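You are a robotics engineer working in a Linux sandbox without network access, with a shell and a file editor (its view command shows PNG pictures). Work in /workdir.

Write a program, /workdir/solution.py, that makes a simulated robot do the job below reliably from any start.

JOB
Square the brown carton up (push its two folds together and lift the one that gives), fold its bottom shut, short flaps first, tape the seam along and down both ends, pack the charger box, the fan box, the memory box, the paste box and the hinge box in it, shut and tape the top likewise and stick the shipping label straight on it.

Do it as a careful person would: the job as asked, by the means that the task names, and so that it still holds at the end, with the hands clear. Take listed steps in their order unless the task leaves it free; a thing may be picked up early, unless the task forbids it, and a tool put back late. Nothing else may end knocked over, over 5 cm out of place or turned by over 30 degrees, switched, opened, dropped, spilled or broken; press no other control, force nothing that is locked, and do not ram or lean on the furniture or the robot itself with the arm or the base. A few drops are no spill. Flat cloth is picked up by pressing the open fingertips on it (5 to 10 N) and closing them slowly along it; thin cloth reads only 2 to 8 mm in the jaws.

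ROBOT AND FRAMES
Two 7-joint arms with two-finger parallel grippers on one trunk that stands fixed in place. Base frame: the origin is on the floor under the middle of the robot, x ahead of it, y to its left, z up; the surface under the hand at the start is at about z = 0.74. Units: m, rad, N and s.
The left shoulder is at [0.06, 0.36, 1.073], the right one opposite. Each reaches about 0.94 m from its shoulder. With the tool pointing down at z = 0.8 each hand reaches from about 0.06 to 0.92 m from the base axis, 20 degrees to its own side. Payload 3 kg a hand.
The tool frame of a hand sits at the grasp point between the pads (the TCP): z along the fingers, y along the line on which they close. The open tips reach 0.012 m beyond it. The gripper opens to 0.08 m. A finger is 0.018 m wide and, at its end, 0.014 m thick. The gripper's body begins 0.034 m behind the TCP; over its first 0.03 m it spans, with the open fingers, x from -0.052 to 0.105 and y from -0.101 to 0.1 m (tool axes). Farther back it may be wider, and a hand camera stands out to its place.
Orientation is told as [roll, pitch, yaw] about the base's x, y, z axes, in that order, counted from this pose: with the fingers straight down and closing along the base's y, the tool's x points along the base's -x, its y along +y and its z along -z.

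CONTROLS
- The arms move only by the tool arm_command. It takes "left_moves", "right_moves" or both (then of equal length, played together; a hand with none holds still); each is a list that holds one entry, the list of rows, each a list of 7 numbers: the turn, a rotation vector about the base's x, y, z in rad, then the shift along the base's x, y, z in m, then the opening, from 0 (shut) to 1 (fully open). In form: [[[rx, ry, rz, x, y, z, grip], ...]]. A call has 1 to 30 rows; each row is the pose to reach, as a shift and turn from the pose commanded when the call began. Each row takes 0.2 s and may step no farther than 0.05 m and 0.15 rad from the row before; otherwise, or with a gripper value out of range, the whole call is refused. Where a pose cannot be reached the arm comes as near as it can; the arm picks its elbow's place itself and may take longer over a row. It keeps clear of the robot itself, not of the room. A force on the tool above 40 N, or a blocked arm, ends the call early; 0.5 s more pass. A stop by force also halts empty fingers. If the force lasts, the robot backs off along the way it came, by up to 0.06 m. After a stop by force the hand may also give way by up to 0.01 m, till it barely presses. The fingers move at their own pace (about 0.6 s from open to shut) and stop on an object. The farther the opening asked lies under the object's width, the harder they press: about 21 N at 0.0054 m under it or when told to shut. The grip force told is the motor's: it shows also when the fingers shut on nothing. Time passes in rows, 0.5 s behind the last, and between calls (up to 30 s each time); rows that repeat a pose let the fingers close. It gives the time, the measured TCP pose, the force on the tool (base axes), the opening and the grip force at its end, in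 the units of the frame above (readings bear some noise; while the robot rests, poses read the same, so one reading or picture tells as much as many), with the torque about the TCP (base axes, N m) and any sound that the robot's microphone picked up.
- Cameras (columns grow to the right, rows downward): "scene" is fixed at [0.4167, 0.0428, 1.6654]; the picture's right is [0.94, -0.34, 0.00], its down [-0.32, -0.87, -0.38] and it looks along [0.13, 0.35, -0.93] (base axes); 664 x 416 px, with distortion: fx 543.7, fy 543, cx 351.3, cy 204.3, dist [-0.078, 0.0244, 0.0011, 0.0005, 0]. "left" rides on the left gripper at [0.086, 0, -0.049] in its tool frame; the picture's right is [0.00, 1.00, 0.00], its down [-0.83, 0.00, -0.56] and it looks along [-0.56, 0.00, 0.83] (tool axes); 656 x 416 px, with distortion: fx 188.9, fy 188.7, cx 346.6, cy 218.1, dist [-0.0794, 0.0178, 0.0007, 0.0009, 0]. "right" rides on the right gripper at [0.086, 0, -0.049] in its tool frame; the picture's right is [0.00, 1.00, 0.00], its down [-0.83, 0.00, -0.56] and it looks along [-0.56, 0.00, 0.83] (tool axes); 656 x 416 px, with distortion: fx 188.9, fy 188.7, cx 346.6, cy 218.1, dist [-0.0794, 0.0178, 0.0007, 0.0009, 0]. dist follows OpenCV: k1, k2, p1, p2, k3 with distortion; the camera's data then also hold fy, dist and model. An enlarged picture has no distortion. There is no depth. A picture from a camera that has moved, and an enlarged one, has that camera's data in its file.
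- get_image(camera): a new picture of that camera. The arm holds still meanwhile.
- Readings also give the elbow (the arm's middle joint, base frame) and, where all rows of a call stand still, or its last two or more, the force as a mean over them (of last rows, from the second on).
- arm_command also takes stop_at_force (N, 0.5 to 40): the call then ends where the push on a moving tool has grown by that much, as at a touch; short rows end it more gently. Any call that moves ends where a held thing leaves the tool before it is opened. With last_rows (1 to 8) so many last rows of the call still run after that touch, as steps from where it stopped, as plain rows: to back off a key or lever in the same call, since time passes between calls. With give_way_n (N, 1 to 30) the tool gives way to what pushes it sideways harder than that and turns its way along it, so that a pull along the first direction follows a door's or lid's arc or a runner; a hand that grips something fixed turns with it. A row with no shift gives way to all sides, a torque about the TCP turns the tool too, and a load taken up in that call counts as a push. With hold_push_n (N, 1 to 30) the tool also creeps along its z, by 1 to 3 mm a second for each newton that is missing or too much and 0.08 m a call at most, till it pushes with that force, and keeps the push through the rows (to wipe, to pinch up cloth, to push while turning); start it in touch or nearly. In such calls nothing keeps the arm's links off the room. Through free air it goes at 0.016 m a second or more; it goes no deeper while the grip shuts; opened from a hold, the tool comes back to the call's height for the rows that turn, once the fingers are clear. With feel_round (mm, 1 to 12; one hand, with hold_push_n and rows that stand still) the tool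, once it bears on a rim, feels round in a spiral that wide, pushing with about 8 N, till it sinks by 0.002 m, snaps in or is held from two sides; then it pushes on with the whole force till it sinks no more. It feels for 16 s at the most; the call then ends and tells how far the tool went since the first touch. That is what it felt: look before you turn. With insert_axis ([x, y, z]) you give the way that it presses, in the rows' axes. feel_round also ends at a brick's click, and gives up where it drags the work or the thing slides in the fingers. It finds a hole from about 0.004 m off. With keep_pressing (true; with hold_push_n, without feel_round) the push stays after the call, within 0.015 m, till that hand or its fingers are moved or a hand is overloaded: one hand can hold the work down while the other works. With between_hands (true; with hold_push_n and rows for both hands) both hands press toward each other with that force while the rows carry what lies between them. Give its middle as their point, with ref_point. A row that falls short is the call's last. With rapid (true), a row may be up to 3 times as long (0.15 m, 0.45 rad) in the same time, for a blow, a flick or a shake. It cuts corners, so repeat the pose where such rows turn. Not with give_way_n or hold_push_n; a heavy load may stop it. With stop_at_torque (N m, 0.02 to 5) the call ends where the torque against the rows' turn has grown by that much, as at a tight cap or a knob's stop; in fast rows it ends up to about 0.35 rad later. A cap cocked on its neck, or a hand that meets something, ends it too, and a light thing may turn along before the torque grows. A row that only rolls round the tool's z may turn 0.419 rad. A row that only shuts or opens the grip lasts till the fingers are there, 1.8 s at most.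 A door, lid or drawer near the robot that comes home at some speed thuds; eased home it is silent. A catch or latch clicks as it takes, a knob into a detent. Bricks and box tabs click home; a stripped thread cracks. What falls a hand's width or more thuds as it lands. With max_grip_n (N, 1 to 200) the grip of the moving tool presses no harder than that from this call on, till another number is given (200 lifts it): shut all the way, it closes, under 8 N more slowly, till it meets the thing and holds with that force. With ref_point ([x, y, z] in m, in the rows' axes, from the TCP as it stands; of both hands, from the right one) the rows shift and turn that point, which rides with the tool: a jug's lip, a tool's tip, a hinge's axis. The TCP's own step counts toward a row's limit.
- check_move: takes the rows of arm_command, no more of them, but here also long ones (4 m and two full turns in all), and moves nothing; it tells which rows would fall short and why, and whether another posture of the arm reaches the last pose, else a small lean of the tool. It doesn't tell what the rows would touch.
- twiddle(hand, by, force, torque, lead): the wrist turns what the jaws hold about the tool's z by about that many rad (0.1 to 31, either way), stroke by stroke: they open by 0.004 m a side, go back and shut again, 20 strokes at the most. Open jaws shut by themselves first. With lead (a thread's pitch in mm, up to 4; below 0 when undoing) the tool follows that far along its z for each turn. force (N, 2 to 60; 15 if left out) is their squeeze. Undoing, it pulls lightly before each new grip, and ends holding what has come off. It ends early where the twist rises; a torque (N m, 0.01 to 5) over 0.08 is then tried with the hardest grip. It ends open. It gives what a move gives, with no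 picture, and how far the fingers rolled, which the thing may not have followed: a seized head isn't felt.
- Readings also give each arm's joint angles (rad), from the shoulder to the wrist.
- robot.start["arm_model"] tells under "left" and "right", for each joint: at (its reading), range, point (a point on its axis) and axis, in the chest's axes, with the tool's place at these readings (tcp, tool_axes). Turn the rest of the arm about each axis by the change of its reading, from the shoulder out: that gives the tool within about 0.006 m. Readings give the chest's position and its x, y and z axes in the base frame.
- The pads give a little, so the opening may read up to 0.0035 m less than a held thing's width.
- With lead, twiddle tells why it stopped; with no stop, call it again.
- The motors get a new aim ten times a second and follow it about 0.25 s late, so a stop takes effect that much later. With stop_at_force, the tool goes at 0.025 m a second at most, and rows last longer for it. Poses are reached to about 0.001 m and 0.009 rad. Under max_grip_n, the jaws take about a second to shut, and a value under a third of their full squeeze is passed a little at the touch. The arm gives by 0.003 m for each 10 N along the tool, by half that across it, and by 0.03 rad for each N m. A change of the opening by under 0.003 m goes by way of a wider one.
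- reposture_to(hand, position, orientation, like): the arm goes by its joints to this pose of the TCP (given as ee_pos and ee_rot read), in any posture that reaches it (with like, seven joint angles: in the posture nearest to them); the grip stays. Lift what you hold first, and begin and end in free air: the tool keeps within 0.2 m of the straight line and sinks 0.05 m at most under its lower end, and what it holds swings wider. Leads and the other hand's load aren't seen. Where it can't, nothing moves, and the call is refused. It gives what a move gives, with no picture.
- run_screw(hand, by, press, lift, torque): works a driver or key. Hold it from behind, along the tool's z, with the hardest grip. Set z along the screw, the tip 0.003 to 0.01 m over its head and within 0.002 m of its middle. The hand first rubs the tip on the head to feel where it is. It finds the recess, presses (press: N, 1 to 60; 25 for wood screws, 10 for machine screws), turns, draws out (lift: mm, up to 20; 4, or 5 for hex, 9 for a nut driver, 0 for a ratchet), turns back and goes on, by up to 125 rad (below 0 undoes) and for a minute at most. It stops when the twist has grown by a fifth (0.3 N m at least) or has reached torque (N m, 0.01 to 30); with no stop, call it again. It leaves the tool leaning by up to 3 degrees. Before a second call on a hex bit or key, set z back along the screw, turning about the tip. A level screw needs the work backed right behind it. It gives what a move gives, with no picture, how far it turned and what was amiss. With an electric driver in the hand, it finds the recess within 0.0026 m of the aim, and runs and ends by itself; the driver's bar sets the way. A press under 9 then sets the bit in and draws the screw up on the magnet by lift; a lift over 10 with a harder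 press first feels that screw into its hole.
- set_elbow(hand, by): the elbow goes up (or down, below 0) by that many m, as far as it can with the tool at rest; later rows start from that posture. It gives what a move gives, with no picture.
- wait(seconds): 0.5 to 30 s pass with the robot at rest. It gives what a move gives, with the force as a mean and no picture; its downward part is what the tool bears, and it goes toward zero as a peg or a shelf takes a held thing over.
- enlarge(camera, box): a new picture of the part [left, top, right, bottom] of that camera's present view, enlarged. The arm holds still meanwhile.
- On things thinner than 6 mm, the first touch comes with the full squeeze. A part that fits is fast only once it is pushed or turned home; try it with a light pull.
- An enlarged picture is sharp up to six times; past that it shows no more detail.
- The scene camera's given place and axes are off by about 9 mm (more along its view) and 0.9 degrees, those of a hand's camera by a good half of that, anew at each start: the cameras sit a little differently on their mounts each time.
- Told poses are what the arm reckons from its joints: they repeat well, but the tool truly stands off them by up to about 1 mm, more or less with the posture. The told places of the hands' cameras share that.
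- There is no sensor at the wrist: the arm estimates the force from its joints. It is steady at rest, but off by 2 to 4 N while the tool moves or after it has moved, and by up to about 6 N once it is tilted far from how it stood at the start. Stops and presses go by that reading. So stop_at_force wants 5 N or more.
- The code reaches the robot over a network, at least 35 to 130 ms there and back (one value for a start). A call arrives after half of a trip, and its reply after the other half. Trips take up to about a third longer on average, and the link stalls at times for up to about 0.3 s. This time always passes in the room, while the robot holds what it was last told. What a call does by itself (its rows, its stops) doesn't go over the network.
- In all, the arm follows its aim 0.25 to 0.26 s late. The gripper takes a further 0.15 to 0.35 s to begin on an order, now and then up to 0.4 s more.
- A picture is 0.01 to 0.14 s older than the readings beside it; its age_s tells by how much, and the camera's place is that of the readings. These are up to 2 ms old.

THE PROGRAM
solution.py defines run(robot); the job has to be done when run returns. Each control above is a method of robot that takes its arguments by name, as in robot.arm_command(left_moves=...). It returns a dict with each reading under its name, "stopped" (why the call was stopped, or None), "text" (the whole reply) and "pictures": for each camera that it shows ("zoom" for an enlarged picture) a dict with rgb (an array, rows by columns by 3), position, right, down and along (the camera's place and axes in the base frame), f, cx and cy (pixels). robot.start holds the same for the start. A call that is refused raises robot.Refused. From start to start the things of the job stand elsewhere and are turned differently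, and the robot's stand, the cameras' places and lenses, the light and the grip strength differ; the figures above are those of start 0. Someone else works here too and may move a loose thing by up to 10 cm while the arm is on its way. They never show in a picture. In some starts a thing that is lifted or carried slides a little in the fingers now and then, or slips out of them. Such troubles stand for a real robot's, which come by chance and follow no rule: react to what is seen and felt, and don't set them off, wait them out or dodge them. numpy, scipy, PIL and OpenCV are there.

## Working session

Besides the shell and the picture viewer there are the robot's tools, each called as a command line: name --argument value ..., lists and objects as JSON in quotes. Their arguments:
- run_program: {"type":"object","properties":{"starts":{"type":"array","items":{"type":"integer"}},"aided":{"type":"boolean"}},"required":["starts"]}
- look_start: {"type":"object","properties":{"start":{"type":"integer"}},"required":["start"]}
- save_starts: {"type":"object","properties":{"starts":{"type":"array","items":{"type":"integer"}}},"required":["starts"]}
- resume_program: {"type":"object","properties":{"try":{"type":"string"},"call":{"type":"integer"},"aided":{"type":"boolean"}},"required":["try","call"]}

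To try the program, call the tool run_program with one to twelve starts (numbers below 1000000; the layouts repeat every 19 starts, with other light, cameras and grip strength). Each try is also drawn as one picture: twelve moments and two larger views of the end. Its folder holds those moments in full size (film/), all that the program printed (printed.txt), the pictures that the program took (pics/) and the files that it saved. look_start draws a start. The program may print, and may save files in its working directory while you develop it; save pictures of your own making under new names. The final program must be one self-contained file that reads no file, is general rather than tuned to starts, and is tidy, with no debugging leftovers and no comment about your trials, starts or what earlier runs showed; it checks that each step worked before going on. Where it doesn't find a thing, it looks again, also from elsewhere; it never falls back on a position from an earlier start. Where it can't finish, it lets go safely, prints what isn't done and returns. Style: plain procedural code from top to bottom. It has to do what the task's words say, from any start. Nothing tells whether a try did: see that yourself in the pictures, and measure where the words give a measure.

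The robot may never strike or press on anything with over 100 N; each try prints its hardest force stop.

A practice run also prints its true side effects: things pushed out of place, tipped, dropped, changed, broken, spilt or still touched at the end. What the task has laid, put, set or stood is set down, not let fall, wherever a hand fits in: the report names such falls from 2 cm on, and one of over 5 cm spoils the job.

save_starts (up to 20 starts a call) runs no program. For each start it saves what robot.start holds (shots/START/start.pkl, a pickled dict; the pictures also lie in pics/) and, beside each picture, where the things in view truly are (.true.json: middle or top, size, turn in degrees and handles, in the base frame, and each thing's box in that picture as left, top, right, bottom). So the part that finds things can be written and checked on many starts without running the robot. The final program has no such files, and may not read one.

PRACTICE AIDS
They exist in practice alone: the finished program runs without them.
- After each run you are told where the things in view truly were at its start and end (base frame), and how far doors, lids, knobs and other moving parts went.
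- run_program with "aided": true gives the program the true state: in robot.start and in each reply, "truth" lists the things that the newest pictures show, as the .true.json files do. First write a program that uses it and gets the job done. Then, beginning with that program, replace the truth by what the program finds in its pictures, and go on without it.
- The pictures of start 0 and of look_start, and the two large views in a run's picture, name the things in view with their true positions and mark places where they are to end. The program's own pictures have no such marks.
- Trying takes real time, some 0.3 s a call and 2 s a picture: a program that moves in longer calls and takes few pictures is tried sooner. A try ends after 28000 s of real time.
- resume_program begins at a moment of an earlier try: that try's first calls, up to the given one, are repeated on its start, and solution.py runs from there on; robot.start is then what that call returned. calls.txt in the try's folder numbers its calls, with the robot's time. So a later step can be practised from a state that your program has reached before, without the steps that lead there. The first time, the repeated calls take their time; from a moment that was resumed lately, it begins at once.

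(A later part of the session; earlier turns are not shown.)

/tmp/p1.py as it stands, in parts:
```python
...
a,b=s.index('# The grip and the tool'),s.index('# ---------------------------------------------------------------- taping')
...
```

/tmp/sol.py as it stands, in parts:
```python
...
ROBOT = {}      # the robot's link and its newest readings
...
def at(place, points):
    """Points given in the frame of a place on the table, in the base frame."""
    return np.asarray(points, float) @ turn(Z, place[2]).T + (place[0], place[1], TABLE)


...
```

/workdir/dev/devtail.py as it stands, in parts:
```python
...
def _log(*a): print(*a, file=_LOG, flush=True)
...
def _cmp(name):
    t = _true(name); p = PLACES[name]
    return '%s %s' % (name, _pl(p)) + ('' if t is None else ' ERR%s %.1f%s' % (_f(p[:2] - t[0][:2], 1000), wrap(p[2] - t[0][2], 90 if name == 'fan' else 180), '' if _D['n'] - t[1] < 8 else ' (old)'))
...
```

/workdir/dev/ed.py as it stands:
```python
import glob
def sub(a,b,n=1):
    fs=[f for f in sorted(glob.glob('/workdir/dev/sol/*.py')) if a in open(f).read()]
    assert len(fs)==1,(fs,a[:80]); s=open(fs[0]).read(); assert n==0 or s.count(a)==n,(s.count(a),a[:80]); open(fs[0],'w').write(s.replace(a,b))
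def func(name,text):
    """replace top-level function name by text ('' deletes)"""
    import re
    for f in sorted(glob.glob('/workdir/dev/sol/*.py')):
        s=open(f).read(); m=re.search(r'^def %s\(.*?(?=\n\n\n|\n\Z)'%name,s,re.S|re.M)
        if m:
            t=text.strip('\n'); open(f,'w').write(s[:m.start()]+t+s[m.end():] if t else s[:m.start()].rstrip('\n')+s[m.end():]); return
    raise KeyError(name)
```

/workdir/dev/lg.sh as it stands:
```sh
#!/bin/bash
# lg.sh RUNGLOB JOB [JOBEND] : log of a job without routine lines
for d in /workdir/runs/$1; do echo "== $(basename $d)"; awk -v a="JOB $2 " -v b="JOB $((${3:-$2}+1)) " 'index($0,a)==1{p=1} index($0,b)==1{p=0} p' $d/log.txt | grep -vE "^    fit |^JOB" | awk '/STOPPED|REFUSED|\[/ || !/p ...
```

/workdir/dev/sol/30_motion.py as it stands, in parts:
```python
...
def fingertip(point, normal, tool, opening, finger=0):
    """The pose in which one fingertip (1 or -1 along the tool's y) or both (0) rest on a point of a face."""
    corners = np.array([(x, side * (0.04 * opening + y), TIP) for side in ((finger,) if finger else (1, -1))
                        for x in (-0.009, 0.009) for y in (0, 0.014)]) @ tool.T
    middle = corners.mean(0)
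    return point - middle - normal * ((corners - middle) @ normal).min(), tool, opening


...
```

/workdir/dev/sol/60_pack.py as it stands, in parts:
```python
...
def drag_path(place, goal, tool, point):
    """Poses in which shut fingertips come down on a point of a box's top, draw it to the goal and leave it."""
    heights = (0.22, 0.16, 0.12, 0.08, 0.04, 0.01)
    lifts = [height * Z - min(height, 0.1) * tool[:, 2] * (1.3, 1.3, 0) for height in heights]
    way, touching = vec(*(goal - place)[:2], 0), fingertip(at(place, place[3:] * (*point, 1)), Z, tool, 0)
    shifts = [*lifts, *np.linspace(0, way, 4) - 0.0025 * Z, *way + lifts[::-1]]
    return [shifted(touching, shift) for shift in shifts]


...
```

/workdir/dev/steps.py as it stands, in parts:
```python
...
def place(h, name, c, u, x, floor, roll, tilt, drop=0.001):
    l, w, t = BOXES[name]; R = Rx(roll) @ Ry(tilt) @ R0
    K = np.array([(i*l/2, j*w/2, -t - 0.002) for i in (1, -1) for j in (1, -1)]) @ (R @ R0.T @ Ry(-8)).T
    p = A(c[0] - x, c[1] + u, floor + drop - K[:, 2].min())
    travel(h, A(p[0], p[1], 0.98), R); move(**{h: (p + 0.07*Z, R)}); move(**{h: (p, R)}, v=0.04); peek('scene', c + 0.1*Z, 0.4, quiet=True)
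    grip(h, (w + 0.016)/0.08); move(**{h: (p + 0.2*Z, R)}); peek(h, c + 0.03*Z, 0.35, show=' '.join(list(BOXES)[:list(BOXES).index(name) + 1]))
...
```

```bash
cd /workdir; W=140 N=400 dev/lg.sh '065_start81' 5 | grep -v peek | grep -E "drag_free:17|TROUBLE|memory" | sed -e 's/mv drag_free:17 |l//' | awk '{printf "%s;  ", $0} /memory/{print ""}' | cut -c1-1800
```

```text
    locate True memory (0.5505,0.2332,95.9) ERR(-1,-1) 0.9  ;  
#252 t603  e(0,0,1) F(1,0,1) o0.0;  #254 t604  F(1,1,0) o0.0;  #256 t605  F(0,0,0) o0.0;  #258 t606  F(0,1,0) o0.0;  #260 t607  e(0,0,1) F(1,-1,0) o0.0;  #262 t608  F(0,-1,0) o0.0;  #264 t608  F(-1,0,1) o0.0;  #266 t609  e(0,1,0) F(-1,-2,1) o0.0;  #268 t610  e(0,0,1) F(0,0,0) o0.0;  #270 t611  F(1,-1,1) o0.0;  #272 t612  e(0,1,2) F(-1,0,5) o0.0;  #274 t613  e(1,1,2) F(0,2,4) o0.0;  #276 t614  e(1,0,2) F(-1,1,5) o0.0;  #278 t615  e(1,1,2) F(-3,0,4) o0.0;  #280 t616  e(0,1,2) F(-3,3,5) o0.0;  #282 t617  e(1,1,2) F(-2,2,5) o0.0;  #284 t618  e(1,0,3) F(0,0,7) o0.0;  #286 t619  e(1,1,2) F(-1,0,5) o0.0;  #288 t620  e(0,0,2) F(-3,1,4) o0.0;  #290 t621  e(0,1,2) F(-3,4,6) o0.0;  #292 t622  e(1,0,0) F(-1,1,-1) o0.0;  #294 t623  F(0,0,1) o0.0;  #296 t624  F(1,-1,0) o0.0;  #298 t625  e(1,1,-1) F(0,0,-1) o0.0;  #300 t626  e(0,1,0) F(1,1,-2) o0.0;  #302 t627  e(0,1,0) F(0,1,0) o0.0;  #304 t628  F(1,-2,-1) o0.0;  #306 t629  F(0,1,-1) o0.0;  #308 t630  e(0,1,-1) F(2,1,-1) o0.0;  #310 t631  e(0,1,1) F(0,2,-2) o0.0;      locate True memory (0.5963,0.2069,96.2) ERR(0,0) 1.2  ;  
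TROUBLE require<travel<prepare<put_in stopped (left hand): the held thing left the tool; the commanded pose is now the measured one;      locate True memory (0.5383,0.2064,139.4) ERR(-1,-1) 0.4  ;  
    locate True memory (0.5382,0.2062,139.9) ERR(-1,-1) 0.9  ;  
#358 t696  F(-1,0,0) o0.0;  #360 t697  F(0,0,0) o0.0;  #362 t698  F(1,1,-1) o0.0;  #364 t699  e(0,-1,0) F(0,2,-1) o0.0;  #366 t700  F(2,1,-1) o0.0;  #368 t701  e(0,1,0) F(2,2,1) o0.0;  #370 t702  e(1,0,0) F(1,1,-1) o0.0;  #372 t703  F(2,0,0) o0.0;  #374 t704  e(1,0,0) F(0,2,0) o0.0;  #376 t705  e(0,0,1) F(2,0,0) o0.0;  #378 t706  e(1,0,2) F(0,2,5) o0.0;  #380 t707  e(0,-1,2) F(-1,0,6) o0.0;  #382 t708  e(0,-1,2) F(-2,-1,6) o0.0;  #384 t709  e(0,-1,2) F(-3,0,6) o0.0;  #386 t710  e(0,0,2) F(-2,0,7) o0.0;  #388 t711  e(0,0,2) F(-2,1,5) o0.0;  #390 t712  e(-1,-1,3) F(-3,2,7) o0.0;  #392 t712  F(1,2,-1) o0.0;  #394 t714  F(0,0,0) o0.0;  #396 t714  F(0,0,-1) o0.0;  #398 t715  F(-1,1,0) o0.0;  #400 t716  F(1,1,0) o0.0;  #402 t717  F(0,0,-1) o0.0;  #404 t718  F(0,2,0) o0.0;  #406 t719  e(0,0,-1) F(0,0,-1) o0.0;  #408 t720  F(-1,1,0) o0.0;  #410 t721  e(0,0,-1) F(0,0,-2) o0.0;      locate True memory (0.5645,0.2057,139.2) ERR(1,0) 0.2  ;  
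    locate True memory (0.5645,0.2057,139.2) ERR(0,0) 0.2  ;  
```

```bash
cd /workdir; cat > dev/x_drag.py <<'E'

_drag = drag_free
def drag_free(*a):
    try: _drag(*a)
    except Trouble as e: _log('TROUBLE', e)
    ROBOT['link'].get_image(camera='left'); _log(_cmp(a[0])); raise _Stop
E
python3 dev/build.py resume=062_start81:5 last=5 extra=dev/x_drag.py
```

```text
resume /workdir/runs/062_start81 call 229 t 569.0 ['228 569.0 s arm_command', '229 569.2 s get_image', '230 572.6 s reposture_to']
1859 lines
```

resume_program --try "062_start81" --call 229

```text
start 81: the program ran to its end; ended at 603 s after 13 calls; force stops 1, the hardest at 40 N; side effects: px memory is still touched; picture: runs/066_start81/film.png
truly, at the start (base frame, m): brown carton middle [0.365, 0.233, 0.742], turned -77.0 degrees; charger box middle [0.582, 0.419, 0.755], turned 109.0 degrees; brown carton inside top [0.326, 0.224, 0.818], turned -77.0 degrees; fan box middle [0.623, 0.301, 0.751], turned 170.0 degrees; memory box middle [0.551, 0.234, 0.749], turned -85.0 degrees; paste box middle [0.651, 0.159, 0.752], turned 90.0 degrees; hinge box middle [0.64, 0.059, 0.752], turned 50.0 degrees; shipping label middle [0.411, 0.455, 0.815], turned -92.0 degrees; label feeder middle [0.437, 0.454, 0.777], turned -92.0 degrees; brown carton back top flap middle [0.479, 0.105, 0.751], turned to 0.0 degrees (shut 90.0, open 0.0); brown carton right top flap middle [0.483, 0.07, 0.744], turned to -0.0 degrees (shut 90.0, open 0.0); brown carton back wall middle [0.398, 0.086, 0.751], turned to 178.0 degrees (shut 90.0, open 0.0); brown carton right wall middle [0.405, 0.052, 0.744], turned to 2.0 degrees (shut 90.0, open 0.0); brown carton left top flap middle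 [0.435, 0.284, 0.748], turned to 0.0 degrees (shut 90.0, open 0.0); red tape gun middle [0.452, -0.111, 0.769], turned 10.0 degrees; brown carton left wall middle [0.357, 0.267, 0.748], turned to 2.0 degrees (shut 90.0, open 0.0)
truly, at the end (base frame, m): brown carton middle [0.288, 0.169, 0.787], turned 89.0 degrees; charger box middle [0.582, 0.419, 0.755], turned 109.0 degrees; brown carton inside top [0.365, 0.168, 0.748], turned 89.0 degrees; fan box middle [0.623, 0.301, 0.751], turned 170.0 degrees; memory box middle [0.591, 0.211, 0.749], turned -84.0 degrees; paste box middle [0.651, 0.159, 0.752], turned 90.0 degrees; hinge box middle [0.64, 0.059, 0.752], turned 50.0 degrees; shipping label middle [0.411, 0.455, 0.815], turned -92.0 degrees; brown carton back wall middle [0.442, 0.169, 0.787], turned to 90.9 degrees (shut 90.0, open 0.0); brown carton back top flap middle [0.467, 0.169, 0.861], turned to -42.5 degrees (shut 90.0, open 0.0); brown carton back bottom flap middle [0.403, 0.17, 0.742], turned to 90.1 degrees (shut 90.0, open 0.0); carton leaflet middle [0.809, 0.157, 0.873], turned -90.0 degrees; brown carton right bottom flap middle [0.366, 0.243, 0.746], turned to 89.9 degrees (shut 90.0, open 0.0); brown carton right wall middle [0.366, 0.281, 0.787], turned to 89.1 degrees (shut 90.0, open 0.0); brown carton right top flap middle [0.366, 0.309, 0.855], turned to -48.1 degrees (shut 90.0, open 0.0); brown carton front bottom flap middle [0.326, 0.169, 0.742], turned to 90.2 degrees (shut 90.0, open 0.0)
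truly, parts that move: brown carton back top flap turns from 90 (shut) to 0 (open) degrees: 0 at the start, -42.5 to 0 on the way, -42.5 at the end; brown carton right top flap turns from 90 (shut) to 0 (open) degrees: -0 at the start, -48.1 to -0 on the way, -48.1 at the end; brown carton back wall turns from 90 (shut) to 0 (open) degrees: 178 at the start, 90.9 to 178 on the way, 90.9 at the end; brown carton right wall turns from 90 (shut) to 0 (open) degrees: 2 at the start, 2 to 89.1 on the way, 89.1 at the end; brown carton left top flap turns from 90 (shut) to 0 (open) degrees: 0 at the start, -47.8 to 0 on the way, -47.8 at the end; brown carton left wall turns from 90 (shut) to 0 (open) degrees: 2 at the start, 2 to 89.1 on the way, 89.1 at the end; brown carton front top flap turns from 90 (shut) to 0 (open) degrees: -42.5 at the start, -42.5 to -42.5 on the way, -42.5 at the end; brown carton right bottom flap turns from 90 (shut) to 0 (open) degrees: 89.9 at the start, 89.9 to 89.9 on the way, 89.9 at the end
```

```bash
cd /workdir; W=180 N=400 dev/lg.sh '066_start81' 5 | tail -6; grep -h "drag_free:17" runs/05[5-9]*/log.txt runs/06[0-2]*/log.txt | cut -c1-120
```

```text
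#237 t595 rp drag_free:14<drag_free:1 l q(0.1,0.1,0.0,2.1,0.2,1.1,-2.4) dq0.00
#239 t598 mv drag_free:15 |l F(0,-2,-1) o0.0
#241 t602 mv drag_free:17 |l e(-34,-14,-220) F(0,1,0) o14.0 STOPPED stopped in row 20 (left hand): the force on the tool passed its limit at 40 N 
TROUBLE stopped in row 20 (left hand): the force on the tool passed its limit at 40 N 
memory (0.5505,0.2332,95.7)
STOPPED AS ASKED
#199 t503 mv drag_free:17 |l e(-1,0,0) F(0,-0,-0) o0.0
#175 t468 mv drag_free:17 |l e(-0,0,-1) F(-0,1,-2) o0.0
#177 t488 mv drag_free:17 |l e(-0,1,-1) F(0,0,0) o0.0
#224 t552 mv drag_free:17 |l e(-0,0,-0) F(1,-1,1) o0.0
#175 t472 mv drag_free:17 |l e(-0,0,0) F(0,-0,-0) o0.0
#205 t490 mv drag_free:17 |l e(-0,1,0) F(-1,0,1) o0.0
#273 t642 mv drag_free:17 |r e(0,-0,0) F(1,1,0) o0.0
#274 t644 mv drag_free:17 |r e(-0,-1,1) F(0,-1,1) o0.0
#178 t454 mv drag_free:17 |l e(0,-0,-0) F(-0,2,0) o0.0
#236 t566 mv drag_free:17 |l e(-57,39,-219) F(1,2,2) o5.9 STOPPED stopped in row 16 (left hand): the force on the tool p
#202 t520 mv drag_free:17 |l e(-0,-0,-0) F(0,-0,-1) o0.0
#241 t604 mv drag_free:17 |l e(-54,-2,-220) F(1,2,3) o14.0 STOPPED stopped in row 17 (left hand): the force on the tool 
#261 t645 mv drag_free:17 |l e(-0,-0,-0) F(0,0,-2) o0.0
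#297 t713 mv drag_free:17 |l e(-1,-0,0) F(2,2,-0) o0.0
```

```bash
cd /workdir/dev; python3 - <<'E'
from ed import *
sub('''fingertip(at(place, place[3:] * (*point, 1)), Z, tool, 0)''','''fingertip(at(place, place[3:] * (*point, 1)), Z, tool, 0.06)''')
sub('''Poses in which shut fingertips come down on''','''Poses in which the fingertips come down on''')
E
cd ..; python3 dev/build.py resume=062_start81:5 last=5 extra=dev/x_drag.py
```

```text
resume /workdir/runs/062_start81 call 229 t 569.0 ['228 569.0 s arm_command', '229 569.2 s get_image', '230 572.6 s reposture_to']
1859 lines
```

resume_program --try "062_start81" --call 229

```text
start 81: the program ran to its end; ended at 606 s after 13 calls; force stops 0; side effects: none; picture: runs/067_start81/film.png
truly, at the start (base frame, m): brown carton middle [0.365, 0.233, 0.742], turned -77.0 degrees; charger box middle [0.582, 0.419, 0.755], turned 109.0 degrees; brown carton inside top [0.326, 0.224, 0.818], turned -77.0 degrees; fan box middle [0.623, 0.301, 0.751], turned 170.0 degrees; memory box middle [0.551, 0.234, 0.749], turned -85.0 degrees; paste box middle [0.651, 0.159, 0.752], turned 90.0 degrees; hinge box middle [0.64, 0.059, 0.752], turned 50.0 degrees; shipping label middle [0.411, 0.455, 0.815], turned -92.0 degrees; label feeder middle [0.437, 0.454, 0.777], turned -92.0 degrees; brown carton back top flap middle [0.479, 0.105, 0.751], turned to 0.0 degrees (shut 90.0, open 0.0); brown carton right top flap middle [0.483, 0.07, 0.744], turned to -0.0 degrees (shut 90.0, open 0.0); brown carton back wall middle [0.398, 0.086, 0.751], turned to 178.0 degrees (shut 90.0, open 0.0); brown carton right wall middle [0.405, 0.052, 0.744], turned to 2.0 degrees (shut 90.0, open 0.0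); brown carton left top flap middle [0.435, 0.284, 0.748], turned to 0.0 degrees (shut 90.0, open 0.0); red tape gun middle [0.452, -0.111, 0.769], turned 10.0 degrees; brown carton left wall middle [0.357, 0.267, 0.748], turned to 2.0 degrees (shut 90.0, open 0.0)
truly, at the end (base frame, m): brown carton middle [0.288, 0.169, 0.787], turned 89.0 degrees; charger box middle [0.582, 0.419, 0.755], turned 109.0 degrees; brown carton inside top [0.365, 0.168, 0.748], turned 89.0 degrees; fan box middle [0.623, 0.301, 0.751], turned 170.0 degrees; memory box middle [0.594, 0.209, 0.749], turned -85.0 degrees; paste box middle [0.651, 0.159, 0.752], turned 90.0 degrees; hinge box middle [0.64, 0.059, 0.752], turned 50.0 degrees; shipping label middle [0.411, 0.455, 0.815], turned -92.0 degrees; brown carton back top flap middle [0.467, 0.169, 0.861], turned to -42.5 degrees (shut 90.0, open 0.0); carton leaflet middle [0.809, 0.157, 0.873], turned -90.0 degrees; brown carton back wall middle [0.442, 0.169, 0.787], turned to 90.9 degrees (shut 90.0, open 0.0); brown carton right top flap middle [0.366, 0.309, 0.855], turned to -48.1 degrees (shut 90.0, open 0.0); brown carton right wall middle [0.366, 0.281, 0.787], turned to 89.1 degrees (shut 90.0, open 0.0); brown carton back bottom flap middle [0.403, 0.17, 0.742], turned to 90.1 degrees (shut 90.0, open 0.0); brown carton left top flap middle [0.363, 0.029, 0.855], turned to -47.8 degrees (shut 90.0, open 0.0); brown carton right bottom flap middle [0.366, 0.243, 0.746], turned to 89.9 degrees (shut 90.0, open 0.0)
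truly, parts that move: brown carton back top flap turns from 90 (shut) to 0 (open) degrees: 0 at the start, -42.5 to 0 on the way, -42.5 at the end; brown carton right top flap turns from 90 (shut) to 0 (open) degrees: -0 at the start, -48.1 to -0 on the way, -48.1 at the end; brown carton back wall turns from 90 (shut) to 0 (open) degrees: 178 at the start, 90.9 to 178 on the way, 90.9 at the end; brown carton right wall turns from 90 (shut) to 0 (open) degrees: 2 at the start, 2 to 89.1 on the way, 89.1 at the end; brown carton left top flap turns from 90 (shut) to 0 (open) degrees: 0 at the start, -47.8 to 0 on the way, -47.8 at the end; brown carton left wall turns from 90 (shut) to 0 (open) degrees: 2 at the start, 2 to 89.1 on the way, 89.1 at the end; brown carton front top flap turns from 90 (shut) to 0 (open) degrees: -42.5 at the start, -42.5 to -42.5 on the way, -42.5 at the end; brown carton right bottom flap turns from 90 (shut) to 0 (open) degrees: 89.9 at the start, 89.9 to 89.9 on the way, 89.9 at the end
```

```bash
cd /workdir; W=180 N=400 dev/lg.sh '067_start81' 5 | tail -6
```

```text
#235 t592 rp park:1<drag_free:13 r q(0.1,-0.6,0.0,2.4,0.0,1.4,-1.5) dq0.01
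#237 t595 rp drag_free:14<drag_free:1 l q(0.1,0.1,0.0,2.1,0.2,1.1,-2.4) dq0.01
#239 t598 mv drag_free:15 |l e(0,-1,0) F(0,1,0) o4.1
#241 t605 mv drag_free:17 |l F(0,1,-2) o4.1
memory (0.6025,0.2032,95.8)
STOPPED AS ASKED
```

```bash
cd /workdir; python3 dev/build.py final; python3 -m pyflakes solution.py 2>&1 | head; grep -n "_log\|DEV\|pickle\|truth" solution.py | head; cp -r dev/sol /tmp/sol_068
```

```text
1720 lines
python3.13: No module named pyflakes
```

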